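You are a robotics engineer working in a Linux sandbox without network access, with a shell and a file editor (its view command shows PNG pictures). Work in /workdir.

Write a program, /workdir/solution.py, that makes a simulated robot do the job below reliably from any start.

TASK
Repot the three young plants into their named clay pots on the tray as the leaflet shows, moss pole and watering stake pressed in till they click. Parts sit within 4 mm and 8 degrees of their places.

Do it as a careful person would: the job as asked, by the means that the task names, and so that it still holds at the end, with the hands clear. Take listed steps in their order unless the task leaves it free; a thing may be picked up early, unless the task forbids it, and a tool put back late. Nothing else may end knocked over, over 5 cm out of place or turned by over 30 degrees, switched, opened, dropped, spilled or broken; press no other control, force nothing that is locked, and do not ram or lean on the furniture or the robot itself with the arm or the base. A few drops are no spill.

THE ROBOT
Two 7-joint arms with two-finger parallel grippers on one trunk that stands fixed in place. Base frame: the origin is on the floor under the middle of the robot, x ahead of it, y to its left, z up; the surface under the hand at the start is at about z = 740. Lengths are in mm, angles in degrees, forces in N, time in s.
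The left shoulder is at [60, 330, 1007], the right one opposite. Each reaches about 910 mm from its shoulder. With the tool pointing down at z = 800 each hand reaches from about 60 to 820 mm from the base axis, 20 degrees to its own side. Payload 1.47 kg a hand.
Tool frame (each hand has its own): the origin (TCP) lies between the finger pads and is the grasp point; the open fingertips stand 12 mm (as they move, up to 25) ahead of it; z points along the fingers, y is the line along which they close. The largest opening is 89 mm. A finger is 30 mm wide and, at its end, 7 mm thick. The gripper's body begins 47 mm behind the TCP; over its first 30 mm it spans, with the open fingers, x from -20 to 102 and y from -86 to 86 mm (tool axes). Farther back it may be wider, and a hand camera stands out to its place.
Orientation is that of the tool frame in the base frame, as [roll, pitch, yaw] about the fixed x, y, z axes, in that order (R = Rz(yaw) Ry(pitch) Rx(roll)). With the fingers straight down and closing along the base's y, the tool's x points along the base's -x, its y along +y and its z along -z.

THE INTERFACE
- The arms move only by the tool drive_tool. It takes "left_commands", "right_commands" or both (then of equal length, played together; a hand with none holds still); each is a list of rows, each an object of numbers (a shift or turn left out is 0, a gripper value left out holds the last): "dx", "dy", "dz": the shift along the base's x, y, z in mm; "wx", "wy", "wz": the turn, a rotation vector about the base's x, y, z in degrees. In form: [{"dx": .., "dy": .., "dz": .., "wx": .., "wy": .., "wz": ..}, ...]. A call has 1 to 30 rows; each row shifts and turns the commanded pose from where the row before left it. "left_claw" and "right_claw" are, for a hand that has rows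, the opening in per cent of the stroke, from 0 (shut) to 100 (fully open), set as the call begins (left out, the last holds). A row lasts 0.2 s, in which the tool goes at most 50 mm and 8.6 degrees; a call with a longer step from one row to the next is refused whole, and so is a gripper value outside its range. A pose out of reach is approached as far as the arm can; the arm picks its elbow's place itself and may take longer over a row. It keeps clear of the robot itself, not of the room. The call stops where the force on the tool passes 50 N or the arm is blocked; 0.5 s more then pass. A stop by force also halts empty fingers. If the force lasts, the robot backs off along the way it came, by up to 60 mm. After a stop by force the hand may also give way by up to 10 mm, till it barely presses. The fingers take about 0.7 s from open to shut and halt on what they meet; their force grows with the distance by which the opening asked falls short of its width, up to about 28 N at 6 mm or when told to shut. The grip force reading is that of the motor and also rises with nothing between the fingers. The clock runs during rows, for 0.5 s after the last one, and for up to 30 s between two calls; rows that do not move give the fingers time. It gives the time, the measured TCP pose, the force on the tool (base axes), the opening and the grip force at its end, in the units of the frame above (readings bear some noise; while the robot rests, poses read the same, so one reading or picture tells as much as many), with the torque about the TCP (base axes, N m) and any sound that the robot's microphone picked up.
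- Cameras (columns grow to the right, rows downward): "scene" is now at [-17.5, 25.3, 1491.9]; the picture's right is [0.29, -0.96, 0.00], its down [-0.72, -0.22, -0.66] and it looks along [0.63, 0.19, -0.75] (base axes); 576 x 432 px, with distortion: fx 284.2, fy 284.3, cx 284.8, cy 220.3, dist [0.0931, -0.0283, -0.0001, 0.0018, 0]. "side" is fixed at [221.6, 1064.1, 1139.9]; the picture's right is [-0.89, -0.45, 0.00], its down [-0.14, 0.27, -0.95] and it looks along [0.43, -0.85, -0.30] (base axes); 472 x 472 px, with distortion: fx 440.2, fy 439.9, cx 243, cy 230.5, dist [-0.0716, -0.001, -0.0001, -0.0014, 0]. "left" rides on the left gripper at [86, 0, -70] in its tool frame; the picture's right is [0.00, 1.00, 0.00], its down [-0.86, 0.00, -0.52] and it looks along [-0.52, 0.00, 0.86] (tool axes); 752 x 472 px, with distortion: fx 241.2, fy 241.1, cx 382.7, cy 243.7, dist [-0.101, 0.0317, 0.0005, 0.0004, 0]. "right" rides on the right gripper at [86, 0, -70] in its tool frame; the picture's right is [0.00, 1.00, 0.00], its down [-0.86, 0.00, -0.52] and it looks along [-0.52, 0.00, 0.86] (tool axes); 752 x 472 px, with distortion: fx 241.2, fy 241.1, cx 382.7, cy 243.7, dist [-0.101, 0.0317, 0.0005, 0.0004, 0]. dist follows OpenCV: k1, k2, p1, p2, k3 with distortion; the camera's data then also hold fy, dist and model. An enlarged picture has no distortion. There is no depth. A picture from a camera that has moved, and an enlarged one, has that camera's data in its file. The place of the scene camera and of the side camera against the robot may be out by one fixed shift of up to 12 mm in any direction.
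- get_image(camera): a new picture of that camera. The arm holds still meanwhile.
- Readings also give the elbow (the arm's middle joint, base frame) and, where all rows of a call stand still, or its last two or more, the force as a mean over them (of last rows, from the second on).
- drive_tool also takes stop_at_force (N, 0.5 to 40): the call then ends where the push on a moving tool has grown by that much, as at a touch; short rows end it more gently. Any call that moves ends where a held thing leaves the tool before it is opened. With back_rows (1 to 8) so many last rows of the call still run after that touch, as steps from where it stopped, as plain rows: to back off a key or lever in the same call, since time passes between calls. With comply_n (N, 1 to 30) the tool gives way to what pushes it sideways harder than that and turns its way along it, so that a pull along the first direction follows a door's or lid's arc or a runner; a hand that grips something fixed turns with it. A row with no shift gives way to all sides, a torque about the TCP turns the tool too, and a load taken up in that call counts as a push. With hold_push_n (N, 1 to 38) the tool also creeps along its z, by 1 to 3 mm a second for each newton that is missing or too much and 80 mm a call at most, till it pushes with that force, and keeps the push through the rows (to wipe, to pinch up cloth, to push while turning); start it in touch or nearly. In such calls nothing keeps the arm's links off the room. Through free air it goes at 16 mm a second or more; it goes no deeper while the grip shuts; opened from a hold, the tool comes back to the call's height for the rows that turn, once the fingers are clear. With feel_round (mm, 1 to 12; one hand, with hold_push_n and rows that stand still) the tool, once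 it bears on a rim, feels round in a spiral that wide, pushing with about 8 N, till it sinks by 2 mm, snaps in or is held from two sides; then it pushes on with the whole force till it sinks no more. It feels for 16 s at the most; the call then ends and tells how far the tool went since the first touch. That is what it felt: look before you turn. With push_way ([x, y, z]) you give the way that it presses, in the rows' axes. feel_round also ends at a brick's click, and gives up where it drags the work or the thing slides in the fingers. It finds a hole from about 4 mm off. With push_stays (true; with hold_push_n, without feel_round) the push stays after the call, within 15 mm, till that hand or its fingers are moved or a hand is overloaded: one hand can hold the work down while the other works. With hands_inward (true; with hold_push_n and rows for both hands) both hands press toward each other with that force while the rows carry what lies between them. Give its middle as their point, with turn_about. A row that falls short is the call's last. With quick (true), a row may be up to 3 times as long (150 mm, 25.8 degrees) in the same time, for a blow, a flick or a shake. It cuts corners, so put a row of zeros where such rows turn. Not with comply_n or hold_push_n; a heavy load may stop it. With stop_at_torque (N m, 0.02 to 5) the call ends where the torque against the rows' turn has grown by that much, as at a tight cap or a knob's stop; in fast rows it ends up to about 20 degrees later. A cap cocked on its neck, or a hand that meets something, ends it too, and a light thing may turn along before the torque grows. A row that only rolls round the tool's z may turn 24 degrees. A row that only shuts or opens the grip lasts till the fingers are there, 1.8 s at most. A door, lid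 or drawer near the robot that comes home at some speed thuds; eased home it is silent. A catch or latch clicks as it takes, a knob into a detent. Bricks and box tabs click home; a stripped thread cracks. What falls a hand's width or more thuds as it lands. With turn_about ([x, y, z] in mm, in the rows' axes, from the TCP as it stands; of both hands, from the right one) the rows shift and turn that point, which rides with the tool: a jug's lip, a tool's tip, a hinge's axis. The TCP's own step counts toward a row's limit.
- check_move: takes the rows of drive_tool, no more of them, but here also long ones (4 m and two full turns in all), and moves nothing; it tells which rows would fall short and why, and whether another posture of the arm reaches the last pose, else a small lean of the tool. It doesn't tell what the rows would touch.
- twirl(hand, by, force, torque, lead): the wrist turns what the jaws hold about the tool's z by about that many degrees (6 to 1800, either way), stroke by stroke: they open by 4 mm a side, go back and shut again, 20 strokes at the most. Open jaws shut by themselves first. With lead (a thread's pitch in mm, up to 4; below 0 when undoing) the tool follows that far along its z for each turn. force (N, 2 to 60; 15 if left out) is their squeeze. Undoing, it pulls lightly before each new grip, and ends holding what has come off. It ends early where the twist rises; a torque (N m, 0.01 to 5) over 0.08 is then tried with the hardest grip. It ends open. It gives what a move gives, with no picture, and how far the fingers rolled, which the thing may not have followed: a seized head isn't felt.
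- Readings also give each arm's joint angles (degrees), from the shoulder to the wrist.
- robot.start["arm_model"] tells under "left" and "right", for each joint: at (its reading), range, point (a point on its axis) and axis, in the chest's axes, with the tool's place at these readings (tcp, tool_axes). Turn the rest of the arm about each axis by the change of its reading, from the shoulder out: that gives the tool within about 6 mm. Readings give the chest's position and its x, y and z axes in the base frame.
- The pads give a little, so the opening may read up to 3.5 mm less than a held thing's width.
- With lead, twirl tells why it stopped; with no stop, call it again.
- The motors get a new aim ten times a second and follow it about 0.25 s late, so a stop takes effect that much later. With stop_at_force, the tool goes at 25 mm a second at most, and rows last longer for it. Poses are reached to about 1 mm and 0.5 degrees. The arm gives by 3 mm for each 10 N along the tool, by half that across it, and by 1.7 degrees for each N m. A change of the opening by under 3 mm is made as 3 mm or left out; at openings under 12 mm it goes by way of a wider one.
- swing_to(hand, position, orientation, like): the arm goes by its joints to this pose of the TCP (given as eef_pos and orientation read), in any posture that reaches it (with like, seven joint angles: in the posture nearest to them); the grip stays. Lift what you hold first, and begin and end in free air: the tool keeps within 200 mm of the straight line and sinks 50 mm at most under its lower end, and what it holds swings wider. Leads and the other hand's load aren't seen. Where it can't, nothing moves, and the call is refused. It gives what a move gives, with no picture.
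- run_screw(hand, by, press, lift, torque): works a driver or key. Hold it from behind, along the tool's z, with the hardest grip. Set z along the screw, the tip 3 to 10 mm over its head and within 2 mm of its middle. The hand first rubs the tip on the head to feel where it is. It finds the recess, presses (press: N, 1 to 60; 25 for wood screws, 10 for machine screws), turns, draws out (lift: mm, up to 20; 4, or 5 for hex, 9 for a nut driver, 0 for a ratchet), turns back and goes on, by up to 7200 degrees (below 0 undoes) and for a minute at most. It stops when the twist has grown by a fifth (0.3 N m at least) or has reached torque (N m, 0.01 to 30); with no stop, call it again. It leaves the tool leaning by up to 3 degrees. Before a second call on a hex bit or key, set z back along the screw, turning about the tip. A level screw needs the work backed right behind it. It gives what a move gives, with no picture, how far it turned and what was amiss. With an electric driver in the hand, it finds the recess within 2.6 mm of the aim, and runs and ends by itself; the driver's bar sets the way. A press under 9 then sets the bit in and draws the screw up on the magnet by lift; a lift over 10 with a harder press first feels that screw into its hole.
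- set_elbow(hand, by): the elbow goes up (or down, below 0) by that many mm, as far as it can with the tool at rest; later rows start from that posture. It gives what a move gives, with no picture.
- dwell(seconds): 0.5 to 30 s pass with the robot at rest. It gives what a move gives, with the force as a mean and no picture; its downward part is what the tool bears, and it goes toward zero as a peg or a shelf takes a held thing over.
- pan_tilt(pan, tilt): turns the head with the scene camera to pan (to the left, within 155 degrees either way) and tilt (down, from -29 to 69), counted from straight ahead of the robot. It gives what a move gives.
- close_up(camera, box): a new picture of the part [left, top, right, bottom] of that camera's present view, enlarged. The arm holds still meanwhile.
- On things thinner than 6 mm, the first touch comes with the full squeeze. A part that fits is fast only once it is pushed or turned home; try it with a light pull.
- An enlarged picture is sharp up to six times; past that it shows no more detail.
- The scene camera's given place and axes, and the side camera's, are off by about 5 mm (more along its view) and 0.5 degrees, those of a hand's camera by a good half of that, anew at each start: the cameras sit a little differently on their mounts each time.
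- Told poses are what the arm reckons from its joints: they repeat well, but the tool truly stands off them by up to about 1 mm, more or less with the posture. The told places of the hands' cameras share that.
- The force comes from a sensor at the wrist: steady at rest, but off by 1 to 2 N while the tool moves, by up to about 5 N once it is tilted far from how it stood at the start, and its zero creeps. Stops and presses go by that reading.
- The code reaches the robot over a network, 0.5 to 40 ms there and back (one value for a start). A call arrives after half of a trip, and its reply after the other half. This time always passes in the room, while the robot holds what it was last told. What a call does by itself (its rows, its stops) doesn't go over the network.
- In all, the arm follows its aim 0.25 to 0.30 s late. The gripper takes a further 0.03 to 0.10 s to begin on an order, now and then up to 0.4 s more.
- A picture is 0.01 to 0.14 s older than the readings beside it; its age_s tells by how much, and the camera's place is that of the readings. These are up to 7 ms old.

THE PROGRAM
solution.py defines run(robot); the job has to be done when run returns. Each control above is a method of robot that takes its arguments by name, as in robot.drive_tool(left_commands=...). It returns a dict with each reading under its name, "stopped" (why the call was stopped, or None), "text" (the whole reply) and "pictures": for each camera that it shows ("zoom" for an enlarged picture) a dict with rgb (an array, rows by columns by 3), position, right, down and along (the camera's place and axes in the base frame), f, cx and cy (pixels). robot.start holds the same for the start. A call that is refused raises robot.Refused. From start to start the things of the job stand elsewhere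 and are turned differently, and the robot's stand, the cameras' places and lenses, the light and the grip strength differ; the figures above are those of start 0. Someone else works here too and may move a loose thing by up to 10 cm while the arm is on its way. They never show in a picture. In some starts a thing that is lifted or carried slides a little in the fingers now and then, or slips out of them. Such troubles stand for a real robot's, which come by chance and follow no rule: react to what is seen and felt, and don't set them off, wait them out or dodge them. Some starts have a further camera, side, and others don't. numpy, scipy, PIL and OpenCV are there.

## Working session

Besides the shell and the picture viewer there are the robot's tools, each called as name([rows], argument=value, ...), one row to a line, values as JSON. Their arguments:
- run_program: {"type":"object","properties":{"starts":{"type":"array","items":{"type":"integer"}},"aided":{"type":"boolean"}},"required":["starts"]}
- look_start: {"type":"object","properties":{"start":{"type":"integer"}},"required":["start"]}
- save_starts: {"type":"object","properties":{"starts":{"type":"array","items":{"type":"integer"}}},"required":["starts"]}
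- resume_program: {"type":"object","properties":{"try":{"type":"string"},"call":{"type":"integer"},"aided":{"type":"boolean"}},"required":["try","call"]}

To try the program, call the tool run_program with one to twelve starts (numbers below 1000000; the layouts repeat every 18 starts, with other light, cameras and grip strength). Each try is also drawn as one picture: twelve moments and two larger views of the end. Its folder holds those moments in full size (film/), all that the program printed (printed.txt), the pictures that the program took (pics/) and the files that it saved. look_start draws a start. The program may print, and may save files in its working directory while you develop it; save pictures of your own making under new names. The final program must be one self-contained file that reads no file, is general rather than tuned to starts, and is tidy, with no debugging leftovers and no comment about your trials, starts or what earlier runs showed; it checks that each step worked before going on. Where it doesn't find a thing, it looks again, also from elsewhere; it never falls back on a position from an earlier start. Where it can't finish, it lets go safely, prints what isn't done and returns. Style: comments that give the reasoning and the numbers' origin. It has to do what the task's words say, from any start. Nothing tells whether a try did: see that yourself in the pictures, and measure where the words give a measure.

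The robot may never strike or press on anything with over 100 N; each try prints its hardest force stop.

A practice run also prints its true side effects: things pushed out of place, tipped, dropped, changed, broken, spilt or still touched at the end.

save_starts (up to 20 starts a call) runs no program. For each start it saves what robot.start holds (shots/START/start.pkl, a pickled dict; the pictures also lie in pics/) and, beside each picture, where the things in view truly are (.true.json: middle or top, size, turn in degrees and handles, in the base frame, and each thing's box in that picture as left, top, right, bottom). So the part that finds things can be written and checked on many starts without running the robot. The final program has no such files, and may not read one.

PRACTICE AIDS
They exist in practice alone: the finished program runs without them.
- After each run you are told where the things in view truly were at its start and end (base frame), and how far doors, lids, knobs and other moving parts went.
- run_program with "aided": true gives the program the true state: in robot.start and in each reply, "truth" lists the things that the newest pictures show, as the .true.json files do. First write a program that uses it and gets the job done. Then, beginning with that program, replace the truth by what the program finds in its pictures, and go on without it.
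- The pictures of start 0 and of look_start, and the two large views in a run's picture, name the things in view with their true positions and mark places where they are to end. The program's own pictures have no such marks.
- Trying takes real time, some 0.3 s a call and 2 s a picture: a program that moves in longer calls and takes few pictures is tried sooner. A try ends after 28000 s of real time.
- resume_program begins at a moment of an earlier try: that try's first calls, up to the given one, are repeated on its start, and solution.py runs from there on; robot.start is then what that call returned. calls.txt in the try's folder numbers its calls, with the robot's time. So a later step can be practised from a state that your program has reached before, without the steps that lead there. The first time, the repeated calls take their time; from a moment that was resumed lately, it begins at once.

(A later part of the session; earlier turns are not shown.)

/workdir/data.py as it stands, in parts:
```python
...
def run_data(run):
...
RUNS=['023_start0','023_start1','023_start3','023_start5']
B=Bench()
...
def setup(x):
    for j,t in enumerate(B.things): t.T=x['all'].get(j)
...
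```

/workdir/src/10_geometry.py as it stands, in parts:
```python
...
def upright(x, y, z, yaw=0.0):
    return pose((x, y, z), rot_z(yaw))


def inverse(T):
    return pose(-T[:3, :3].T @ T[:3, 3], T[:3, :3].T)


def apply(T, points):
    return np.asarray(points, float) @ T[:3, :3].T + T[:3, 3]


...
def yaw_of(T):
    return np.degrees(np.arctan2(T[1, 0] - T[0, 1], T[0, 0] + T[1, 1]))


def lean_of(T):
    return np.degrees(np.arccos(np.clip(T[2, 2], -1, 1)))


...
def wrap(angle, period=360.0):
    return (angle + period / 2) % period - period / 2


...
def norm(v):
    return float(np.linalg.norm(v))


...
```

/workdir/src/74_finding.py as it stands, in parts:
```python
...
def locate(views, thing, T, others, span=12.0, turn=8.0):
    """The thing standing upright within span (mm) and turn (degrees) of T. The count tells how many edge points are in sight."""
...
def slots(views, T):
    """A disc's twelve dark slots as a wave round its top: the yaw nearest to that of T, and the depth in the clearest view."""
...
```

```bash
cd /workdir && cat data.py; echo -----; cat t31.py; echo ----; cat t33.py; echo ----; cat t35.py; echo ----; cat fake.py; echo ----; cat t10.py; ls; ls tries 2>/dev/null | tail
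```

```text
from sh import *
import functools
NAMES=['tray','pack','block','terracotta w','cream w','slate w','disc','disc','disc','monstera','money','ear','pole','stake']
def tpose(t):
    y=t['yaw']; n=t['name']
    if 'tray' in n: y=wrap(y+90,180)-90
    if 'pack' in n or 'block' in n: y=wrap(y+90,180)
    T=upright(*t['centre'][:2],t['foot_top_z'][0],y)
    return T@pose((0,9.2,0)) if 'young' in n else T
def draw(v,T,o,im=None,col=(255,0,255)):
    im=v.rgb.copy() if im is None else im
    for u,w in v.pixels(apply(T,o[:,:3])):
        if abs(u)<5000 and abs(w)<5000: cv2.circle(im,(int(u*16),int(w*16)),14,col,-1,cv2.LINE_AA,4)
    return im
def crop(v,im,pts,size=360,pad=12):
    p=v.pixels(pts); p=p[abs(p).max(1)<3000]; c=(p.min(0)+p.max(0))/2; r=np.ptp(p,axis=0).max()/2+pad
    return cv2.warpAffine(im,np.array([[size/2/r,0,size/2-c[0]*size/2/r],[0,size/2/r,size/2-c[1]*size/2/r]]),(size,size),flags=cv2.INTER_CUBIC),lambda q:(v.pixels(q)-c)*size/2/r+size/2
def overlay(v,T,o,size=360,gain=1.,txt=''):
    im,f=crop(v,np.clip(v.rgb*gain,0,255).astype('u1'),apply(T,o[:,:3]),size)
    for u,w in f(apply(T,o[:,:3])):
        if abs(u)<5000 and abs(w)<5000: cv2.circle(im,(int(u*16),int(w*16)),18,(255,0,255),-1,cv2.LINE_AA,4)
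    cv2.putText(im,txt,(3,14),0,.45,(255,255,0)); return im
@functools.lru_cache(1)
def run_data(run):
    D=load(run); d=D['data']
    D['mount']={h:true_mount([D['start']['pictures'][h]]+[x['pic'] for x in d if x['cam']==h and x['tag']=='over'][:2]) for h in('left','right')}
    last={}
    for x in [dict(truth=D['start']['truth'])]+d:
        x['true']=true={}; x['tilt']={}
        for t in x['truth']:
            ks=[k for k,n in enumerate(NAMES) if n in t['name'] and 'cedar' not in t['name']]
            if ks==[6,7,8]:
                if 'belief' not in x or x['belief'][6] is None: ks=[k for k in ks if k not in true]
                else: ks=[min(ks,key=lambda k:norm(x['belief'][k][:2,3]-t['centre'][:2]))]
            if ks: true[ks[0]]=tpose(t); x['tilt'][ks[0]]=t['tilt']
        last.update(true); x['all']=dict(last)
        if 'pic' in x:
            h=x['cam']
            if h=='scene': x['view']=View(x['pic'])
            else:
                x['tool']=tool=toolof(x['state'],h); x['view']=View(x['pic'],tool@D['mount'][h],placed(tool,hand_balls(round(x['state'][h+'_opening'])))[0])
            x['view'].rgb=np.ascontiguousarray(x['pic']['rgb']); x['view'].tone=x['view'].tone if LIGHTMEM is None else None
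    return D
LIGHTMEM=None
RUNS=['023_start0','023_start1','023_start3','023_start5']
B=Bench()
def occl(x,k):
    bs=[placed(T,B.things[j].balls*(1,1,1,3))[0] for j,T in x['all'].items() if j!=k and not(j==0 and k in(3,4,5))]
    t=B.things[k]
    if isinstance(t,Plant): bs.append(placed(x['all'][k],as_balls(np.vstack([t.leaves,lathe([(6,72),(6,t.top)],t.stub)]),5,7))[0])
    if k==1: bs.append(placed(x['all'][k],as_balls(np.vstack([lathe([(30,14),(42,68)],(115*i,0)) for i in(-1,0,1)]),6))[0])
    return np.vstack(bs)
def sights(ks,far=420,runs=RUNS,tags=('top','entry','out','over','socket','above','near','lifted')):
    for r in runs:
        for i,x in enumerate(run_data(r)['data']):
            if x['cam']=='scene' or x['tag'] not in tags: continue
            held=[l[0] for l in x['load'] if l[0] is not None]
            for k in ks:
                if k in x['true'] and k not in held and x['tilt'][k]==0 and norm(x['true'][k][:3,3]+50*UP-x['view'].eye)<far: yield r,i,x,k
def setup(x):
    for j,t in enumerate(B.things): t.T=x['all'].get(j)
def survey_data(run):
    D=run_data(run); d=D['data']; D['over']=[x['view'] for x in d if x['tag']=='over'][:3]
    D['true']=[x for x in d if x['tag']=='over'][:3][-1]['all']; return D
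SURV=['024_start%d'%n for n in range(18,27)]
-----
from data import *
def err(T,T0,per): return np.r_[(T-T0)[:2,3],wrap(yaw_of(T)-yaw_of(T0),per)].round(1).tolist()
ALL=upright(610,150,740)
for r in SURV:
    D=survey_data(r); V=D['over']; tr=D['true']; setup(dict(all={})); t0=time.time(); O=B.things; print(r)
    f=hunt(V,B.tray,upright(700,150,740,-90),O,(200,350),25); print('  tray',[(err(x.T,tr[0],180),round(x.match,2)) for x in f],round(time.time()-t0,1)); B.tray.T=f[0].T
    f=hunt(V,B.pots[0],ALL,O,(310,570),0,5); print('  pots',[(round(x.match,2),round(warmth(V,x.T),2)) for x in f],round(time.time()-t0,1),end=' ')
    for k,x in zip((3,4,5),sorted(f[:3],key=lambda x:-warmth(V,x.T))): O[k].T=x.T
    for k,x in zip((3,4,5),[x for x in D['data'] if x['tag']=='label']):
        v=x['view']; g=locate([v],O[k],O[k].T,[],30); O[k].T=upright(*O[k].at,label_yaw(v,O[k],g.T,[])); print(err(O[k].T,tr[k],180),round(g.match,2),end=' ')
    f=hunt(V,B.pack,upright(650,-100,740),O,(250,330),90); print('\n  pack',[(err(x.T,tr[10],180),round(x.match,2)) for x in f],round(time.time()-t0,1))
    f=hunt(V,B.block,ALL,O,(310,570),90,6); Tb=upright(*(tr[12]+tr[13])[:3,3]/2,bearing((tr[12]-tr[13])[:3,3])); print('  block',[(err(x.T,Tb,180),round(x.match,2)) for x in f],round(time.time()-t0,1))
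    f=hunt(V,B.discs[0],ALL,O,(310,570),0,6); print('  discs',[(min((err(upright(*x.T[:3,3],slots(V,x.T)[0]),tr[k],30) for k in(6,7,8)),key=lambda e:norm(e[:2])),round(x.match,2),round(slots(V,x.T)[1],3)) for x in f],round(time.time()-t0,1))
----
from data import *
for r in SURV:
    D=survey_data(r); setup(dict(all={})); out=[]
    for k,x in zip((3,4,5),[x for x in D['data'] if x['tag']=='label']):
        v=x['view']; T0=D['true'][k]; g=locate([v],B.things[k],T0,[],30)
        out.append('%4d (%4d)'%(wrap(label_yaw(v,B.things[k],g.T,[])-yaw_of(T0),180),wrap(yaw_of(T0)+90-bearing(v.eye-T0[:3,3]),180)))
    print(r[-2:],*out)
----
from data import *
C={3:50.5,4:50.5,5:50.5,6:15.5,7:15.5,8:15.5,9:113,10:108,11:124,12:111,13:62}
ks=list(map(int,sys.argv[1:])); ims=[]
for r in RUNS:
    D=run_data(r)
    for i,x in enumerate(D['data']):
        k=x['thing']
        if x['tag'] not in('gripped','lifted','above','near') or x['cam']=='scene' or k not in ks: continue
        h=x['cam']; hold=[l[1] for l in x['load'] if l[0]==k][0]; th=B.things[k]
        v=View(x['pic'],D['mount'][h],hand_balls(round(x['state'][h+'_opening']))); v.rgb=x['view'].rgb
        f=track(v,th,hold); T=x['tool']@f.T; T0=x['tool']@hold; c=np.array([0,-9.2*(9<=k<=11),C[k]])
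        ts=[t for t in x['truth'] if NAMES[k] in t['name']]
        if not ts: continue
        t=min(ts,key=lambda t:norm(apply(T0,c)-t['centre']))
        if x['tag']=='gripped': g=inverse(hold); print('\n%s %3d k%d %4d/%d%s'%(r[-1],i,k,bearing(g[:3,2]),180-lean_of(g),'t' if g[2,0]>0 else ' '),end=' ')
        P=lambda a:'%d,%d,%d'%tuple(np.round(a))
        if x['tag']!='lifted': print('| %s>%s t%d/%.1f y%d q%.1f'%(P(apply(T0,c)-t['centre']),P(apply(T,c)-t['centre']),t['tilt'],lean_of(T),0 if th.round else wrap(yaw_of(T)-t['yaw']),f.match),end=' ')
        if x['tag']=='above' and len(ims)<12: ims.append(overlay(v,f.T,sights_of([v],th,f.T)[0][1],330,txt=f'{r} {i}'))
sheet('a.png',ims,4)
----
from dev import *
from lay import truth
class Refused(Exception): pass
class Fake:
    Refused=Refused
    def __init__(s,n):
        s.start=start(n); s.st={k:v for k,v in s.start.items() if k!='pictures'}; s.t=0
        s.kin={h:Kinematics(s.start['arm_model'][h],np.array(s.start['chest position'])) for h in('left','right')}
    def drive_tool(s,**k):
        for h in s.kin:
            if h+'_commands' not in k: continue
            T=toolof(s.st,h); q=np.array(s.st[h+'_joint angles']); assert 1<=len(k[h+'_commands'])<=30
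            for r in k[h+'_commands']:
                d=np.array([r.get(a,0) for a in('dx','dy','dz','wx','wy','wz')]); assert norm(d[:3])<=50 and norm(d[3:])<=8.6,d
                N=pose(T[:3,3]+d[:3],Rotation.from_rotvec(d[3:],degrees=True).as_matrix()@T[:3,:3]); s.t+=max(.2,norm(d[:3])/25 if 'stop_at_force' in k else 0)
                tr=s.kin[h].follow(q,Leg(T,N).steps())
                if tr is None: print('   FAKE: fell short'); break
                q=tr[0][-1]; T=N; s.st[h+'_elbow']=tr[1][-1]
            s.st[h+'_eef_pos']=T[:3,3]; s.st[h+'_orientation']=Rotation.from_matrix(T[:3,:3]).as_euler('xyz',degrees=True); s.st[h+'_joint angles']=q
            if h+'_claw' in k: s.st[h+'_opening']=k[h+'_claw']*.888
        s.t+=.5; s.st['stopped']=None; s.st['text']='heard: snap'; s.st['t']=s.t; return dict(s.st)
def fill(b,tr):
    g=lambda n:[t for t in tr if n in t['name']]
    P=lambda t,yaw=None:upright(*t['centre'][:2],t['foot_top_z'][0],t['yaw'] if yaw is None else yaw)
    t=g('tray')[0]; b.tray.T=P(t,wrap(t['yaw']+90,180)-90)
    for p in b.pots: p.T=P(g(p.name.split()[0]+' windowsill')[0])
    for d,t in zip(b.discs,g('disc')): d.T=P(t)
    for p in b.plants:
        t=g(p.name)[0]; p.T=P(t)@pose((0,9.2,0))
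    b.pack.T=upright(*b.plants[1].at[:2],740,yaw_of(b.plants[1].T))
    b.pole.T=P(g('pole')[0]); b.stake.T=P(g('stake')[0]); b.block.T=upright(*(b.pole.at+b.stake.at)[:2]/2,740,bearing(b.pole.at-b.stake.at))
def _swing(s,hand,position,orientation,like):
    s.st[hand+'_eef_pos']=np.array(position); s.st[hand+'_orientation']=np.array(orientation); s.st[hand+'_joint angles']=np.array(like); s.t+=3; s.st['t']=s.t; s.st['stopped']=None; return dict(s.st)
Fake.swing_to=_swing
Fake.pan_tilt=lambda s,**k:dict(s.st)
----
from fake import *
def describe(m):
    z=m.grip[:3,2]; return '%s%d/%d'%(m.hand.name[0].upper(),round(bearing(z)),round(np.degrees(np.arccos(-z[2]))))
class Eyes:
    def __init__(s,job): s.job=job
    def survey(s):
        j=s.job
        for h in j.hands: h.swing(h.kinematics.postures(h.rest)[0])
        if j.bench.tray.T is None: fill(j.bench,truth(N))
    def before_pick(s,hand,thing): s.thing=thing
    def gripped(s,hand): pass
    def lifted(s,hand): pass
    def before_put(s,hand,move,final): print('  ',hand.load.name[:7],describe(move),'' if final else 'STOP %s %d'%(move.target[:2,3],yaw_of(move.target)),'cpu',round(time.process_time()-T0),end=';')
    def near_put(s,hand): pass
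    def on_top(s,h,t): pass
    def sockets(s): pass
    def seated(s,hand,seat): pass
    def after_put(s,hand,thing): pass
import fake,dev
dev.Job.__init__.__globals__['Eyes']=Eyes
Hand.opening=property(lambda h:h.gape if h.gape else h.rig.mv.width)
_pick=Job.pick
def pick(s,m): s.mv=m; _pick(s,m)
Job.pick=pick
for N in map(int,sys.argv[1:]):
    print('\nstart',N,end=''); T0=time.process_time()
    try: Job(Fake(N)).work()
    except Trouble as e: print('   TROUBLE',e)
__pycache__
a.png
a10.png
a11.png
a9.png
b.png
ba.py
build.sh
c.png
cal.pkl
calfit.py
carve.py
carved.pkl
collect_tail.py
d.png
data.py
dev.py
dist.py
e1.py
e2.py
ed.py
exp_tail.py
fake.py
grip.py
kin0.py
lay.py
lib0.py
m0.png
m1.png
m2.png
mont.py
moves.py
o1
o10.txt
o11.txt
o2
o9.txt
old_routes.py
pics
prof.py
rect.py
rectv.py
runs
sh.py
shots
showc.py
solution.py
src
src_old1
src_old2
start0
summ.py
survey_tail.py
t1.py
t10.py
t11.py
t12.py
t13.py
t14.py
t15.py
t16.py
t17.py
t18.py
t19.py
t2.py
t20.py
t21.py
t22.py
t23.py
t24.py
t25.py
t26.py
t27.py
t28.py
t29.py
t3.py
t30.py
t31.py
t32.py
t33.py
t34.py
t35.py
t4.py
t5.py
t6.py
t7.py
t8.py
t9.py
t_kin.py
tile.py
tri.py
tri2.py
truth_tail.py
```

```bash
cd /workdir && cat sh.py dev.py; ls runs | tail -15; ls runs/023_start3; cut -c1-130 runs/023_start3/log.txt | grep -v truth | head -130
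```

```text
from rectv import *
def load(run): return pickle.load(open(glob.glob(f'runs/{run}*/data.pkl')[0],'rb'))
if __name__=='__main__':
    D=load(sys.argv[1])
    if len(sys.argv)==2:
        print([(i,d['tag'],d['cam'][0],d['thing']) for i,d in enumerate(D['data'])])
    else:
        ims=[]
        for i in sys.argv[2:]:
            d=D['data'][int(i)]; im=np.ascontiguousarray(d['pic']['rgb']).copy(); cv2.putText(im,f"{i} {d['tag']}",(5,18),0,.6,(255,255,0),2); ims.append(im)
        sheet('a.png',ims,2)
import glob,json,pickle,os,sys,time
for _f in sorted(glob.glob('/workdir/src/[0-9]*.py')):
    if not _f.endswith('0.py'): exec(compile(open(_f).read(),_f,'exec'))
np.set_printoptions(precision=2,suppress=True,linewidth=170)
def loadpic(f):
    c=json.load(open(f[:-4]+'.json')); c['rgb']=cv2.imread(f)[...,::-1]; return c
def start(s): return pickle.load(open(f'/workdir/shots/{s}/start.pkl','rb'))
def toolof(r,h): return pose(r[h+'_eef_pos'],Rotation.from_euler('xyz',r[h+'_orientation'],degrees=True).as_matrix())
def save(f,rgb): cv2.imwrite(f,np.clip(rgb,0,255).astype('u1')[...,::-1])
021_start2
022_start2
023_start0
023_start1
023_start3
023_start5
024_start18
024_start19
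024_start20
024_start21
024_start22
024_start23
024_start24
024_start25
024_start26
calls.txt
data.pkl
film
film.png
log.txt
pics
printed.txt
solution.py
--- top terracotta pot left call 24 t 37.9 [ 610.9  522.1 1130. ] F [-0.2  0.2  0.2] op 88.8 
entry left call 26 t 40.1 [678.3 543.9 903.5] F [-0.3  0.2  0.2] op 31.6 
gripped az 59 tilt 10 camup 0 left call 30 t 44.9 [688.8 538.2 835. ] F [-0.2 -0.4  0.5] op 11.2 
lifted left call 33 t 47.6 [688.8 538.4 869.6] F [-0.1  0.4 -2.8] op 10.8 
above left call 35 t 51.0 [698.3 260.8 873.9] F [-0.3  0.4 -2.4] op 10.8 
seated [0.6 0.5 1.2] left call 39 t 55.2 [699.7 262.3 840.2] F [-0.8  0.5 -1.4] op 10.8 stopped in row 8 (
out left call 42 t 59.5 [689.1 269.6 909.8] F [-0.3  0.1  0.3] op 26.4 
--- top cream pot left call 45 t 66.7 [ 521.   373.6 1129.8] F [0.3 0.  0.4] op 26.4 
entry left call 47 t 68.9 [522.  372.7 904. ] F [0.6 0.1 0.1] op 32.4 
gripped az 91 tilt 10 camup 0 left call 53 t 77.2 [527.2 384.5 834.8] F [1.1 0.7 0.8] op 10.8 
lifted left call 56 t 79.9 [528.3 383.  869.7] F [ 0.5  0.3 -2.5] op 10.8 
above left call 58 t 84.6 [684.  104.1 873.9] F [ 0.2  0.2 -2.5] op 10.8 
seated [-0.2 -0.1  0.7] left call 63 t 89.7 [684.2 103.6 839.5] F [ 0.4  0.4 -2.2] op 10.8 stopped in row 7 (
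out left call 66 t 94.2 [671.8 104.1 908.4] F [0.  0.4 0.2] op 26.4 
--- top slate pot right call 72 t 108.3 [ 402.1  156.9 1129.8] F [0. 0. 0.] op 88.8 
entry right call 74 t 111.3 [442.5 215.3 903.8] F [-0.1  0.  -0.1] op 31.6 
gripped az 162 tilt 10 camup 1 right call 80 t 117.7 [447.7 225.8 835.1] F [-0.4  0.4  0.6] op 10.8 
lifted right call 83 t 120.5 [449.  225.9 870.5] F [-0.1  0.3 -3.1] op 10.8 
above right call 85 t 125.8 [710.9 -82.3 873.6] F [ 0.1  0.  -2.8] op 10.8 
seated [0.2 0.9 0. ] right call 90 t 131.3 [710.9 -81.7 839.1] F [ 0.7  0.7 -1.8] op 10.8 stopped in row 8 (
out right call 93 t 135.6 [706.4 -94.9 907.8] F [ 0.   0.  -0.2] op 26.4 
--- top drain disc left call 98 t 148.7 [ 448.3  148.2 1130. ] F [0.3 0.2 0.1] op 26.4 
entry left call 100 t 151.2 [448.4 149.3 854.4] F [0.1 0.3 0.2] op 32.4 
gripped az -2 tilt 7 camup 0 left call 106 t 157.6 [451.8 139.6 785.1] F [0.1 0.1 0.6] op 12.0 
lifted left call 109 t 160.4 [451.1 138.6 820.6] F [ 0.   0.3 -0.1] op 12.0 
above left call 111 t 163.9 [737.5 238.3 906.4] F [0.3 0.5 0. ] op 12.0 
seated [-0.4  0.1 -0.2] left call 116 t 169.2 [737.7 238.6 816.9] F [0.1 0.3 0. ] op 12.0 
out left call 119 t 173.5 [734.1 247.6 886. ] F [0.1 0.6 0. ] op 18.8 
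--- top drain disc left call 122 t 181.4 [ 553.9  100.3 1130.5] F [0.1 0.3 0.3] op 18.8 
entry left call 124 t 183.8 [553.9 101.  850.6] F [0.  0.1 0.3] op 31.6 
gripped az 90 tilt 15 camup 1 left call 130 t 190.5 [572.9  97.  783.6] F [0.1 0.2 0.3] op 12.0 
lifted left call 133 t 193.3 [573.3  96.7 818.6] F [0.1 0.3 0.2] op 12.0 
above left call 135 t 196.2 [726.6 100.9 905.5] F [0.4 0.1 0.2] op 12.0 
seated [-0.   1.1  0.1] left call 140 t 201.5 [726.8 101.3 815.7] F [0.2 0.  0.2] op 12.0 
out left call 143 t 205.8 [706.9 102.3 883.7] F [0.3 0.3 0.4] op 18.8 
--- top drain disc right call 149 t 218.5 [ 484.9  -11.5 1129.9] F [ 0.  -0.2 -0.2] op 26.4 
entry right call 151 t 221.7 [485.7 -10.  851.6] F [ 0.2 -0.1  0.1] op 32.4 
gripped az 119 tilt 16 camup 1 right call 157 t 228.4 [500.9   1.1 783.8] F [ 0.1 -0.1  0.5] op 12.0 
lifted right call 160 t 231.1 [501.2   1.4 819.4] F [ 0.2 -0.1 -0.3] op 12.0 
above right call 162 t 234.5 [721.9 -37.9 905.9] F [-0.1 -0.1 -0.3] op 12.0 
seated [ 0.3 -0.4  0.4] right call 167 t 239.8 [721.8 -38.6 816.2] F [ 0.  -0.1  0.1] op 12.0 
out right call 170 t 244.1 [703.9 -47.8 883.9] F [ 0.2 -0.1  0. ] op 18.8 
--- top elephant ear left call 176 t 257.5 [ 447.6 -192.6 1129.9] F [-0.7 -0.1  0.1] op 18.8 
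entry left call 178 t 260.5 [ 446.9 -192.5  880.7] F [-1.  -0.2 -0.1] op 46.8 
gripped az -20 tilt 71 camup 1 left call 183 t 266.8 [ 507.8 -219.4  859.6] F [-1.  -0.5  0.9] op 24.4 
lifted left call 186 t 270.1 [ 508.5 -219.3  964.2] F [-0.9 -0.3 -2. ] op 24.4 
above left call 188 t 274.1 [552.9  15.5 891.5] F [-0.4 -0.8 -1.9] op 24.4 
near left call 192 t 277.1 [553.4  16.  887.2] F [-0.2 -0.5 -2. ] op 24.4 
seated [ 0.8 -0.3 -0.3] left call 195 t 280.7 [554.2  15.4 851.3] F [ 0.3 -1.1  2.6] op 24.4 
out left call 198 t 286.1 [488.   15.9 872.7] F [ 0.  -0.6  0.1] op 55.6 
--- top elephant ear left call 202 t 294.0 [ 530.    82.5 1130.2] F [-1.4  0.2 -0.2] op 55.6 
entry left call 204 t 296.2 [530.8  82.1 886.5] F [-1.4  0.2  0. ] op 40.4 
gripped az -81 tilt 59 camup 1 left call 210 t 302.6 [559.6  29.7 852.1] F [-1.3  0.2 -0.2] op 19.6 
lifted left call 213 t 305.4 [560.2  29.5 891.7] F [-1.1  0.3 -2.1] op 19.6 
above left call 215 t 308.1 [725.4 -37.6 974.4] F [-1.3  0.2 -2.1] op 19.6 
near left call 219 t 311.9 [725.9 -36.9 905.2] F [-1.2  0.2 -2. ] op 19.6 
seated [-0.5  0.4 16.4] left call 223 t 314.6 [725.2 -36.5 885.5] F [-1.3  0.5 -2.1] op 19.6 
seated [ 0.9 -0.7  0.1] left call 224 t 316.9 [726.6 -37.6 869.2] F [-1.2  0.2 -0.3] op 19.6 stopped in row 8 (
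out left call 227 t 321.4 [699.6  17.1 903.6] F [-1.2  0.3 -0.2] op 48.0 
--- top money tree right call 234 t 339.5 [ 574.3 -182.  1130.6] F [-0.3 -0.2  0.5] op 18.8 
entry right call 236 t 342.3 [ 556.5 -206.   873.6] F [-0.2 -0.4  0.7] op 38.8 
gripped az 0 tilt 75 camup 1 right call 242 t 348.8 [ 623.8 -207.1  856.7] F [-0.4  0.1  1.2] op 18.8 
lifted right call 245 t 352.1 [ 623.4 -208.3  961.8] F [ 0.  -0.3 -1.2] op 18.8 
above right call 247 t 357.4 [557.   43.2 888.2] F [-0.4 -0.7 -0.7] op 18.8 
near right call 251 t 360.3 [557.7  44.6 884.4] F [-0.4 -0.4 -0.5] op 18.8 
seated [ 0.4  0.8 -1.9] right call 254 t 364.0 [557.7  45.  846.8] F [-0.7 -0.7  4. ] op 18.8 
out right call 257 t 369.3 [505.9  89.  863.9] F [-0.2 -0.8  1.2] op 46.8 
--- top money tree left call 263 t 382.4 [ 481.8  111.  1129.5] F [-1.   0.2  0.2] op 48.0 
entry left call 265 t 385.0 [515.7  82.3 886.1] F [-1.3  0.2  0.3] op 39.2 
gripped az 0 tilt 60 camup 1 left call 271 t 391.7 [561.   42.7 850.7] F [-0.5  0.8  1. ] op 18.8 
lifted left call 274 t 394.5 [560.7  42.9 891.4] F [-1.2  0.2 -1.7] op 18.8 
above left call 276 t 397.7 [741.1 108.5 972.2] F [-0.9  0.1 -2.5] op 18.8 
near left call 280 t 401.5 [741.6 107.7 903.6] F [-1.1  0.4 -2.3] op 18.8 
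seated [ 0.1 -0.2 15.3] left call 284 t 404.3 [741.7 107.9 883. ] F [-1.3  0.3 -2.3] op 18.8 
seated [ 0.4 -0.6 -0.4] left call 285 t 406.5 [742.  107.5 867.3] F [-1.   0.1  0. ] op 18.8 stopped in row 8 (
out left call 288 t 410.9 [745.9 167.8 901.6] F [-1.2  0.4 -0.4] op 46.8 
--- top monstera right call 292 t 449.0 [ 690.  -289.8 1130.2] F [-0.2 -0.1  0.4] op 46.8 
entry right call 294 t 451.4 [ 690.3 -290.8  864.5] F [ 0.3 -0.2  0.6] op 54.8 
gripped az 44 tilt 84 camup 1 right call 298 t 456.7 [ 742.7 -243.9  858.5] F [-0.2  0.   0.3] op 32.0 
lifted right call 301 t 460.1 [ 742.6 -244.   963.1] F [ 0.2  0.1 -1.5] op 32.0 
above right call 304 t 469.4 [562.9 358.2 890.5] F [ 0.   0.3 -1.5] op 32.0 
near right call 308 t 472.4 [563.  359.1 886.7] F [ 0.1  0.2 -1.6] op 32.0 
seated [ 0.5 -0.2  0.5] right call 311 t 476.1 [563.4 358.1 851. ] F [-0.3  0.1  0.7] op 32.0 stopped in row 15 
out right call 314 t 480.6 [532.7 294.9 856.7] F [0.4 0.3 0.2] op 62.8 
--- top monstera left call 320 t 493.8 [ 533.7  293.7 1130.6] F [ 1.7 -1.8 -0.3] op 46.8 
entry left call 322 t 496.1 [533.7 294.6 855.3] F [ 2.1 -2.   0. ] op 54.8 
gripped az 44 tilt 84 camup 1 left call 327 t 501.6 [564.  356.9 850.4] F [ 2.2 -2.  -0.5] op 32.0 
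lifted left call 330 t 504.4 [563.5 357.6 890.8] F [ 2.  -1.9 -2.1] op 32.0 
above left call 332 t 509.3 [718.1 239.7 972. ] F [-1.8  0.  -1.9] op 32.0 
near left call 335 t 512.1 [717.6 240.2 903.3] F [-1.7 -0.1 -2. ] op 32.0 
seated [ 0.6  0.3 16.2] left call 339 t 514.9 [718.4 240.9 883.6] F [-2.   0.  -1.9] op 32.0 
seated [-0.1 -0.7  0. ] left call 340 t 517.1 [717.7 239.9 867.4] F [-2.1 -0.2  0.1] op 32.0 stopped in row 8 (
out left call 343 t 521.6 [671.4 292.6 873.5] F [-1.9 -0.2 -0.3] op 62.8 
--- top moss pole left call 352 t 533.9 [ 545.4  -86.2 1129.4] F [-0.5  0.5  0.4] op 88.8 
entry left call 354 t 535.5 [ 546.4  -85.4 1007.3] F [-1.1  0.4  0.6] op 50.8 
gripped az 74 tilt 45 camup 1 left call 360 t 542.2 [ 591.3 -107.4  956.8] F [-0.9  0.4  0.7] op 24.8 
lifted left call 363 t 545.1 [ 590.7 -107.3 1007.9] F [-0.7  0.5 -0.1] op 24.8 
above left call 365 t 549.4 [ 757.1  232.3 1212.6] F [-0.2  0.4  0. ] op 24.8 
near left call 369 t 554.0 [ 757.4  233.1 1051.2] F [-0.3  0.2  0.1] op 24.8 
seated [0.6 0.5 1.6] left call 372 t 558.1 [ 757.6  233.3 1009.4] F [-0.3  0.4  1.4] op 24.8 stopped in row 18 
seated [1.3 0.6 1.3] left call 373 t 560.7 [ 758.3  233.4 1009.1] F [0.  0.  1.7] op 24.8 stopped in row 11 
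seated [1.2 0.6 1.1] left call 374 t 563.8 [ 758.2  233.4 1008.9] F [-0.1  0.   2.1] op 24.8 stopped in row 13 
  HEARD ['heard: snap'] 375
seated [ 2.4 -0.4 -0.1] left call 375 t 567.4 [ 759.4  232.4 1007.7] F [-0.5  0.3  2.2] op 24.8 stopped in row 15 
out left call 378 t 571.7 [ 708.5  234.8 1054.9] F [-0.4  0.5  0.3] op 39.2 
--- top watering stake left call 381 t 575.9 [ 499.3  -82.2 1130.4] F [-0.6  0.5  0.6] op 39.2 
entry left call 383 t 577.9 [503.3 -80.7 919.7] F [-0.6  0.7  0.6] op 54.4 
gripped az 74 tilt 30 camup 1 left call 389 t 584.6 [532.5 -96.6 860.5] F [-0.6  0.7  0.6] op 27.6 
lifted left call 392 t 587.6 [532.1 -96.9 910.5] F [-0.2  0.7 -0.1] op 27.6 
above left call 394 t 590.4 [718.4 -15.9 981.4] F [-0.3  0.7  0.2] op 27.6 
near left call 396 t 591.8 [718.4 -15.3 955.7] F [-0.1  0.8  0.2] op 27.6 
seated [0.3 0.3 1.7] left call 399 t 595.8 [718.4 -15.1 913.2] F [-0.1  0.7  1. ] op 27.6 stopped in row 17 
seated [0.5 0.2 1.7] left call 400 t 598.1 [718.6 -15.2 913.2] F [-0.2  0.6  1.8] op 27.6 stopped in row 9 (
seated [ 1.1 -0.5  1.6] left call 401 t 600.9 [719.2 -15.9 913.1] F [-0.6  0.9  2.1] op 27.6 stopped in row 11 
  HEARD ['heard: snap'] 402
seated [ 1.6 -0.6  0.3] left call 402 t 604.4 [719.7 -16.  911.8] F [-0.1  0.7  1.7] op 27.6 stopped in row 15 
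out left call 405 t 608.7 [684.4  -7.  971.8] F [-0.2  0.7  0.5] op 42.0 
```

```bash
cd /workdir && cat > t36.py <<'EOF'
from data import *
REC={3:0,4:0,5:0,9:3,10:4,11:5,12:9,13:11}
for r in RUNS:
    D=run_data(r); print(r)
    for i,x in enumerate(D['data']):
        k=x['thing']
        if x['tag'] not in('above','near') or x['cam']=='scene': continue
        setup(x); hold=[l[1] for l in x['load'] if l[0]==k][0]; B.things[k].T=x['tool']@hold
        j=REC.get(k) if k in REC else min((3,4,5),key=lambda j:norm((B.things[j].T-B.things[k].T)[:2,3]))
        if k>=9 and norm((B.things[j].T-B.things[k].T)[:2,3])>40: continue
        out=[]
        for jj in ([j,0] if j else [0]):
            T0=B.things[jj].T; f=locate([x['view']],B.things[jj],T0@upright(3,-2,0,0.5),B.things,12,3 if jj==0 else 8)
            g=locate([x['view']],B.things[jj],T0@upright(-30,35,0,0.5),B.things,12,3 if jj==0 else 8)
            e=(f.T-T0)[:2,3] if jj else (apply(f.T,apply(inverse(T0),B.things[k].at))-B.things[k].at)[:2]
            out.append('%d: %4.1f %4.1f y%4.1f m%.2f n%3d (off m%.2f n%3d)'%(jj,*e,0 if B.things[jj].round else wrap(yaw_of(f.T)-yaw_of(T0)),f.match,f.count,g.match,g.count))
        g=inverse(hold); print(' %3d %-5s k%-2d %2d%s'%(i,x['tag'],k,180-lean_of(g),'t' if g[2,0]>0 else ' '),' | '.join(out))
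EOF
timeout 500 python3 t36.py 2>&1 | cut -c1-140
```

```text
023_start0
  12 above k3  10  0:  0.8 -1.9 y-0.3 m0.94 n191 (off m0.10 n204)
  18 above k4  10t 0: -0.0 -1.2 y-0.3 m0.87 n 60 (off m0.12 n 99)
  24 above k5  10  0: -1.2 -0.7 y-0.1 m0.95 n 59 (off m0.00 n 39)
  30 above k6   7t 3:  0.0 -0.3 y 0.0 m0.99 n103 (off m0.41 n 67) | 0:  1.1 -0.9 y-0.4 m0.87 n 79 (off m0.13 n144)
  36 above k7   7t 4:  0.4 -0.6 y 0.0 m0.84 n101 (off m0.37 n 95) | 0: -0.4 -4.4 y-0.3 m0.84 n 49 (off m0.08 n118)
  42 above k8   8t 5: -0.1 -0.7 y 0.0 m1.00 n100 (off m0.42 n117) | 0: -1.1 -1.0 y-0.4 m0.89 n 82 (off m0.12 n122)
  48 above k11 29  5: -0.4 -0.4 y 0.0 m0.97 n 90 (off m0.10 n 98) | 0: -1.0 -1.0 y 0.8 m0.88 n 22 (off m0.00 n 32)
  49 near  k11 29  5: -0.5 -0.4 y 0.0 m0.99 n 84 (off m0.23 n 93) | 0: -0.9 -0.8 y-0.1 m0.85 n 32 (off m0.00 n 29)
  64 above k10 60t 4: -2.0 -3.0 y 0.0 m0.00 n  0 (off m0.00 n 15) | 0: -2.0 -3.0 y 0.5 m0.00 n  8 (off m0.00 n 41)
  65 near  k10 60t 4: -4.5  3.7 y 0.0 m0.74 n 27 (off m0.34 n 44) | 0: -2.0 -3.0 y 0.5 m0.00 n 16 (off m0.00 n 45)
  88 above k9  85t 3:  2.0  3.0 y 0.0 m0.00 n  0 (off m0.00 n 14) | 0: -0.6 -1.5 y-0.4 m0.86 n 44 (off m0.00 n  1)
  89 near  k9  85t 3:  2.0  3.0 y 0.0 m0.00 n  4 (off m0.31 n 55) | 0:  0.1  0.0 y-0.5 m0.85 n 50 (off m0.00 n  4)
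  98 above k12 45t 9: -2.1 -3.0 y 0.5 m0.00 n  5 (off m0.00 n 20) | 0: -3.2 -2.8 y 0.5 m0.00 n 18 (off m0.14 n 75)
  99 near  k12 45t 9: -0.2 -1.9 y-3.0 m0.73 n 46 (off m0.12 n128) | 0:  0.3 -1.0 y-0.1 m0.52 n 37 (off m0.14 n117)
 106 above k13 15t 11: -0.3  0.2 y 0.8 m0.87 n240 (off m0.18 n 57) | 0: -1.1 -0.6 y-0.3 m0.85 n 69 (off m0.13 n105)
 107 near  k13 15t 11: -0.2 -0.1 y 0.8 m0.86 n220 (off m0.11 n 84) | 0: -0.8 -0.7 y-0.4 m0.92 n 70 (off m0.17 n114)
023_start1
  12 above k3  10  0:  0.7 -0.4 y 0.3 m0.93 n 92 (off m0.11 n 89)
  18 above k4  10  0:  0.4 -0.2 y 0.2 m0.97 n 98 (off m0.11 n 83)
  24 above k5  10t 0: -0.1  1.0 y-0.2 m0.91 n 92 (off m0.08 n133)
023_start3
  12 above k3  10  0:  1.0  1.6 y 0.6 m0.85 n 65 (off m0.16 n 77)
  18 above k4  10  0:  0.9 -0.4 y 0.5 m0.95 n 91 (off m0.00 n 70)
  24 above k5  10t 0:  1.0  2.2 y 0.3 m0.93 n 92 (off m0.11 n126)
  30 above k8   7  3:  0.3  1.2 y 0.0 m0.98 n107 (off m0.37 n117) | 0: -0.3  1.6 y 0.3 m0.92 n 59 (off m0.15 n 69)
  36 above k6  15t 4:  1.0  0.6 y 0.0 m0.84 n117 (off m0.34 n120) | 0:  2.1  0.5 y 0.3 m0.92 n 94 (off m0.14 n141)
  42 above k7  16t 5: -0.6  2.5 y 0.0 m0.97 n113 (off m0.29 n111) | 0:  0.8  3.0 y 0.3 m0.99 n 60 (off m0.16 n 96)
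  56 above k11 59t 5: -2.3 -2.8 y 0.0 m0.00 n  0 (off m0.25 n 45) | 0: -1.0 -2.9 y 0.5 m0.00 n  3 (off m0.00 n 13)
  57 near  k11 59t 5: -0.6  0.6 y 0.0 m0.75 n 31 (off m0.15 n 69) | 0: -1.0 -2.9 y 0.5 m0.00 n  1 (off m0.00 n 24)
  72 above k10 60t 4: -2.1 -2.9 y 0.0 m0.00 n  1 (off m0.00 n 29) | 0: -2.2 -2.9 y 0.5 m0.00 n  6 (off m0.00 n 35)
  73 near  k10 60t 4:  0.4  0.6 y 0.0 m0.88 n 33 (off m0.31 n 33) | 0: -2.2 -2.9 y 0.5 m0.00 n 18 (off m0.00 n 41)
  88 above k9  84t 3: -2.2 -2.9 y 0.0 m0.00 n  0 (off m0.00 n  3) | 0:  0.2 -0.6 y 0.2 m0.92 n 31 (off m0.00 n  0)
  89 near  k9  84t 3: -2.2 -2.9 y 0.0 m0.00 n  5 (off m0.46 n 35) | 0:  0.1 -0.2 y 0.3 m0.90 n 39 (off m0.00 n  0)
  98 above k12 45t 9: -2.2 -2.9 y 0.5 m0.00 n  7 (off m0.00 n  7) | 0:  4.0  6.8 y 0.2 m0.58 n 52 (off m0.11 n 68)
  99 near  k12 45t 9: -0.6 -1.0 y-1.5 m0.75 n103 (off m0.00 n 55) | 0:  2.0 -1.6 y-0.0 m0.74 n 42 (off m0.13 n 89)
 106 above k13 30t 11:  0.8  0.1 y-1.4 m0.86 n184 (off m0.00 n 23) | 0:  3.2  0.2 y 0.3 m0.79 n 50 (off m0.15 n108)
 107 near  k13 30t 11:  0.7  0.2 y-0.7 m0.82 n209 (off m0.11 n 73) | 0:  3.0  0.4 y 0.3 m0.87 n 49 (off m0.11 n 81)
023_start5
  12 above k3  10t 0:  1.2  0.6 y 0.3 m0.91 n179 (off m0.10 n209)
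  18 above k4  10  0:  1.0 -0.0 y 0.3 m0.87 n117 (off m0.11 n106)
  24 above k5  10  0:  1.2  0.1 y 0.3 m0.93 n 59 (off m0.15 n 42)
  30 above k6   0t 3:  0.0  0.5 y 0.0 m0.99 n116 (off m0.21 n113) | 0:  0.4  1.1 y 0.2 m0.94 n 80 (off m0.16 n147)
  36 above k7  16  4: -0.1  0.9 y 0.0 m0.93 n108 (off m0.20 n106) | 0: -0.3  0.4 y-0.0 m0.94 n 34 (off m0.15 n 47)
  42 above k8   8t 5:  1.0  0.9 y 0.0 m0.92 n109 (off m0.22 n 90) | 0:  1.5  1.4 y 0.4 m0.87 n 80 (off m0.16 n126)
  48 above k11 30  5: -1.0  1.2 y 0.0 m0.95 n 91 (off m0.27 n 83) | 0: -0.7 -3.0 y 0.5 m0.00 n 16 (off m0.00 n 19)
  49 near  k11 30  5: -1.0  1.2 y 0.0 m0.98 n 83 (off m0.32 n 82) | 0: -0.5  0.8 y 1.0 m0.84 n 31 (off m0.00 n 30)
  64 above k10 60t 4: -1.8 -3.1 y 0.0 m0.00 n  1 (off m0.43 n 27) | 0: -1.9 -3.1 y 0.5 m0.00 n 12 (off m0.00 n 34)
  65 near  k10 60t 4:  0.5  0.1 y 0.0 m0.94 n 38 (off m0.32 n 49) | 0: -1.9 -3.1 y 0.5 m0.00 n 19 (off m0.00 n 46)
  88 above k9  84t 3: -1.9 -3.1 y 0.0 m0.00 n  1 (off m0.00 n  2) | 0: -0.3 -1.0 y 0.3 m0.77 n 33 (off m0.00 n  1)
  89 near  k9  84t 3: -1.9 -3.1 y 0.0 m0.00 n 10 (off m0.00 n 27) | 0: -0.3  1.4 y 0.3 m0.87 n 41 (off m0.00 n  2)
  98 above k12 29t 9:  9.6 -15.2 y 4.4 m0.33 n 59 (off m0.26 n131) | 0:  3.2  3.1 y-0.5 m0.53 n 87 (off m0.15 n131)
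  99 near  k12 29t 9:  8.1 -15.3 y-6.9 m0.26 n 51 (off m0.17 n139) | 0:  0.6  1.5 y 0.3 m0.80 n 82 (off m0.18 n139)
 106 above k13 14t 11:  0.1  0.3 y 0.2 m0.85 n235 (off m0.18 n 54) | 0:  1.8  1.9 y 0.2 m0.81 n 71 (off m0.20 n106)
 107 near  k13 14t 11:  0.0  0.3 y 0.2 m0.80 n233 (off m0.15 n 58) | 0:  1.3  1.3 y 0.3 m0.81 n 69 (off m0.15 n113)
```

```bash
cd /workdir && cat > t37.py <<'EOF'
from data import *
for r in RUNS:
    D=run_data(r); print('\n',r,end='')
    for i,x in enumerate(D['data']):
        k=x['thing']
        if x['tag'] not in('entry','gripped','out') or x['cam']=='scene' or k not in x['true']: continue
        setup(x); th=B.things[k]; T0=th.T
        f=locate([x['view']],th,T0@upright(3,-2,0,0 if th.round else 3),B.things,12 if x['tag']!='gripped' else 6,10)
        g=locate([x['view']],th,T0@upright(-20,25,0,0.5),B.things,12 if x['tag']!='gripped' else 6,10)
        if x['tag']=='entry': print('\n %3d k%-2d'%(i,k),end='')
        y=wrap(slots([x['view']],f.T)[0]-yaw_of(T0),30) if k in(6,7,8) else 0 if th.round else wrap(yaw_of(f.T)-yaw_of(T0))
        print('|%s %4.1f %4.1f y%2d m%.2f n%3d (%.2f %3d)'%(x['tag'][0],*(f.T-T0)[:2,3],round(y),f.match,f.count,g.match,g.count),end='')
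EOF
timeout 550 python3 t37.py 2>&1 | cut -c1-140
```

```text
 023_start0
   9 k3 |e  0.4  0.0 y 0 m0.97 n143 (0.21 141)|g -0.2 -0.4 y 0 m0.92 n135 (0.23 122)|o -0.4 -0.5 y 0 m0.98 n142 (0.30 139)
  15 k4 |e  0.1 -0.7 y 0 m0.82 n143 (0.19 143)|g  0.6 -0.1 y 0 m0.82 n134 (0.08 140)|o  0.1 -0.2 y 0 m0.77 n144 (0.16 133)
  21 k5 |e  0.3 -0.5 y 0 m0.84 n142 (0.26 145)|g  0.6 -0.4 y 0 m0.83 n136 (0.10 142)|o -0.5 -0.4 y 0 m0.95 n144 (0.36 152)
  27 k6 |e -0.5 -1.1 y 0 m1.00 n 48 (0.31  48)|g -1.6 -1.0 y 0 m0.94 n 36 (0.00  37)|o -0.4 -0.4 y 0 m1.00 n 33 (0.00  18)
  33 k7 |e -0.4 -0.5 y 0 m1.00 n 48 (0.26  48)|g -0.4  0.8 y 0 m0.97 n 36 (0.31  39)|o -0.4 -0.5 y 0 m1.00 n 32 (0.00  17)
  39 k8 |e -0.6 -0.2 y 0 m1.00 n 48 (0.28  46)|g  0.2  0.1 y 0 m0.97 n 36 (0.00  38)|o -0.2  0.3 y 0 m1.00 n 33 (0.00  18)
  45 k11|e -0.1 -0.6 y 0 m0.93 n205 (0.38 227)|g -0.2 -0.3 y 1 m0.68 n134 (0.15 161)|o  0.3  0.1 y 0 m0.89 n200 (0.38 197)
  53 k10|e  1.0 -0.4 y 0 m0.64 n225 (0.18 247)|g  0.3 -0.5 y 0 m0.58 n199 (0.11 148)|o  0.6 -0.3 y 0 m0.80 n244 (0.16 240)
  61 k10|e  0.6 -0.9 y 0 m0.82 n269 (0.13 221)|g -0.2 -0.9 y 0 m0.60 n199 (0.04 146)|o  0.6 -1.2 y-1 m0.66 n244 (0.12 228)
  69 k9 |e -2.7  0.2 y 0 m0.61 n174 (0.16 218)|g -0.7  1.7 y 1 m0.39 n 74 (0.06 152)|o -0.5  0.1 y 0 m0.75 n200 (0.07 227)
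  77 k9 |e  0.7 -0.4 y 0 m0.93 n234 (0.15 204)|g  0.6  0.3 y 0 m0.81 n206 (0.08 178)|o -0.2  0.6 y 0 m0.91 n236 (0.16 202)
  85 k9 |e -0.8 -0.2 y-1 m0.81 n266 (0.13 262)|g -0.4 -0.3 y-1 m0.65 n136 (0.04 183)|o  0.0 -1.1 y 0 m0.71 n236 (0.19 237)
  95 k12|e -1.4 -0.6 y 0 m0.64 n 95 (0.32  94)|g  0.4  0.3 y 0 m0.79 n 32 (0.00  96)|o -0.0 -1.1 y 0 m0.57 n 96 (0.29  93)
 103 k13|e -0.3 -0.6 y 0 m0.86 n 79 (0.27  80)|g -0.8  0.7 y 0 m0.82 n 84 (0.16  80)|o -0.6 -0.5 y 0 m0.92 n 79 (0.50  82)
 023_start1
   9 k3 |e  0.5 -0.0 y 0 m0.95 n141 (0.33 138)|g  0.7  0.1 y 0 m0.90 n133 (0.24 109)|o  0.3 -0.2 y 0 m0.94 n144 (0.42 139)
  15 k4 |e  0.5  0.1 y 0 m0.80 n142 (0.16 140)|g  0.4  0.4 y 0 m0.68 n134 (0.10 119)|o  0.5  0.5 y 0 m0.84 n141 (0.21 140)
  21 k5 |e -0.2 -0.1 y 0 m0.89 n144 (0.14 150)|g -0.1  0.9 y 0 m0.85 n134 (0.12 153)|o  0.6 -0.4 y 0 m0.94 n142 (0.38 151)
  27 k6 |e  0.1  0.1 y 1 m1.00 n 48 (0.24  48)
 023_start3
   9 k3 |e  1.1  0.2 y 0 m0.97 n141 (0.17 148)|g  1.0 -0.1 y 0 m0.92 n131 (0.11 138)|o  1.3  1.0 y 0 m0.96 n142 (0.30 152)
  15 k4 |e  0.9  0.7 y 0 m0.83 n142 (0.30 132)|g  0.7  1.1 y 0 m0.70 n131 (0.28 126)|o  0.4  0.8 y 0 m0.75 n139 (0.32 136)
  21 k5 |e -1.2  2.2 y 0 m0.85 n142 (0.16 147)|g -1.1  1.3 y 0 m0.71 n136 (0.08 152)|o -0.1  2.8 y 0 m0.91 n142 (0.31 149)
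  27 k8 |e  0.4  0.2 y 1 m1.00 n 48 (0.25  48)|g  0.4  0.1 y 1 m0.91 n 40 (0.00  46)|o -0.4 -3.6 y 5 m0.00 n 18 (0.47  21)
  33 k6 |e  1.9 -0.3 y 1 m1.00 n 48 (0.26  48)|g  0.6 -0.0 y 1 m0.96 n 36 (0.00  46)|o  1.6  0.6 y 0 m1.00 n 38 (0.00  17)
  39 k7 |e -0.6  1.0 y 0 m1.00 n 48 (0.21  48)|g -0.9  1.2 y 0 m0.94 n 35 (0.27  47)|o -1.2  1.5 y 0 m1.00 n 41 (0.00  16)
  45 k11|e  1.9 -1.0 y 0 m0.84 n235 (0.29 236)|g  0.6 -1.3 y 0 m0.60 n196 (0.15 189)|o  1.7 -0.6 y 0 m0.87 n266 (0.32 246)
  53 k11|e  1.1 -1.2 y-1 m0.96 n266 (0.10 249)|g  0.8 -0.7 y 0 m0.80 n221 (0.10 164)|o  0.8 -0.4 y 0 m0.93 n257 (0.23 243)
  61 k10|e  0.3  1.8 y 0 m0.65 n214 (0.15 223)|g -0.2  0.8 y 1 m0.41 n158 (0.07 151)|o -0.6  1.9 y 1 m0.73 n230 (0.14 229)
  69 k10|e  1.4 -0.8 y 2 m0.80 n273 (0.15 239)|g  0.2  0.2 y 1 m0.53 n176 (0.06 154)|o  0.4 -0.8 y 0 m0.67 n267 (0.18 209)
  77 k9 |e  0.4  1.8 y 0 m0.69 n244 (0.21 272)|g  0.1  0.8 y 0 m0.59 n 99 (0.08 157)|o -0.3  1.9 y 0 m0.71 n264 (0.13 288)
  85 k9 |e  1.9  0.7 y-1 m0.73 n273 (0.11 267)|g  0.6 -0.7 y-1 m0.58 n122 (0.08 147)|o -0.5 -0.8 y-1 m0.69 n234 (0.16 242)
  95 k12|e  0.5 -0.4 y 0 m0.53 n 94 (0.17  94)|g  1.2 -0.2 y 0 m0.96 n 32 (0.11  71)|o  1.0 -0.6 y 0 m0.61 n 94 (0.13  94)
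 103 k13|e  1.0 -0.3 y 0 m1.00 n 64 (0.18  79)|g  0.4 -0.2 y 0 m0.73 n 81 (0.11  83)|o  0.9 -0.2 y 0 m0.93 n 64 (0.36  85)
 023_start5
   9 k3 |e -0.0  1.5 y 0 m0.98 n141 (0.12 145)|g  0.9  0.8 y 0 m0.96 n132 (0.13 139)|o  0.8  0.6 y 0 m0.93 n142 (0.32 127)
  15 k4 |e  0.3  1.2 y 0 m0.90 n140 (0.24 146)|g -0.1  0.3 y 0 m0.92 n133 (0.09 151)|o  0.7  0.3 y 0 m0.86 n144 (0.33 155)
  21 k5 |e -0.5  0.4 y 0 m0.83 n142 (0.12 140)|g -0.3  0.3 y 0 m0.81 n133 (0.07 120)|o  0.3  0.5 y 0 m0.92 n143 (0.26 134)
  27 k6 |e -0.7 -0.0 y 0 m1.00 n 48 (0.27  48)|g  0.2  0.6 y 0 m0.92 n 37 (0.00  45)|o -0.5  1.0 y 0 m1.00 n 29 (0.49  29)
  33 k7 |e  0.5  0.2 y 0 m1.00 n 48 (0.00  48)|g  0.5  0.8 y 0 m0.91 n 42 (0.25  41)|o  3.1  1.8 y 1 m0.00 n  0 (0.00  13)
  39 k8 |e  0.3  0.8 y 0 m1.00 n 48 (0.30  47)|g -0.6 -0.0 y 0 m0.97 n 36 (0.23  41)|o  0.3  0.6 y 1 m1.00 n 38 (0.00  18)
  45 k11|e  0.2  0.6 y 0 m0.95 n197 (0.42 225)|g  0.7  1.4 y-2 m0.68 n136 (0.17 160)|o -0.7  0.3 y 0 m0.91 n198 (0.40 201)
  53 k10|e  1.0  0.1 y-1 m0.79 n265 (0.19 245)|g  0.3  0.1 y-1 m0.61 n191 (0.10 154)|o  0.9  0.3 y 0 m0.84 n286 (0.22 250)
  61 k10|e  1.1  0.3 y 0 m0.82 n270 (0.13 210)|g -0.1 -0.2 y 1 m0.55 n168 (0.04 156)|o  0.7 -1.2 y 0 m0.71 n234 (0.12 228)
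  69 k9 |e  0.8 -0.2 y-2 m0.85 n181 (0.23 224)|g  0.9 -0.9 y-1 m0.68 n 78 (0.04 141)|o  1.4  1.0 y-1 m0.77 n205 (0.08 229)
  77 k9 |e  1.4  0.1 y 0 m0.95 n241 (0.16 193)|g  1.2 -0.1 y 0 m0.82 n214 (0.12 168)|o -1.3  1.1 y 0 m0.90 n220 (0.13 243)
  85 k9 |e -1.1  0.2 y-1 m0.80 n266 (0.12 288)|g -0.2  0.2 y-2 m0.51 n121 (0.02 171)|o -0.1  0.2 y 0 m0.69 n228 (0.17 231)
  95 k12|e  1.0  0.8 y 0 m0.97 n 32 (0.00 101)|g -0.9  0.1 y 0 m0.47 n 95 (0.00  29)|o  0.3  0.3 y 0 m0.72 n 32 (0.09  98)
 103 k13|e  0.2  0.3 y 0 m0.88 n 79 (0.00  79)|g  0.5  0.2 y 0 m0.89 n 85 (0.14  70)|o  0.1 -0.2 y 0 m0.88 n 80 (0.31  78)
```

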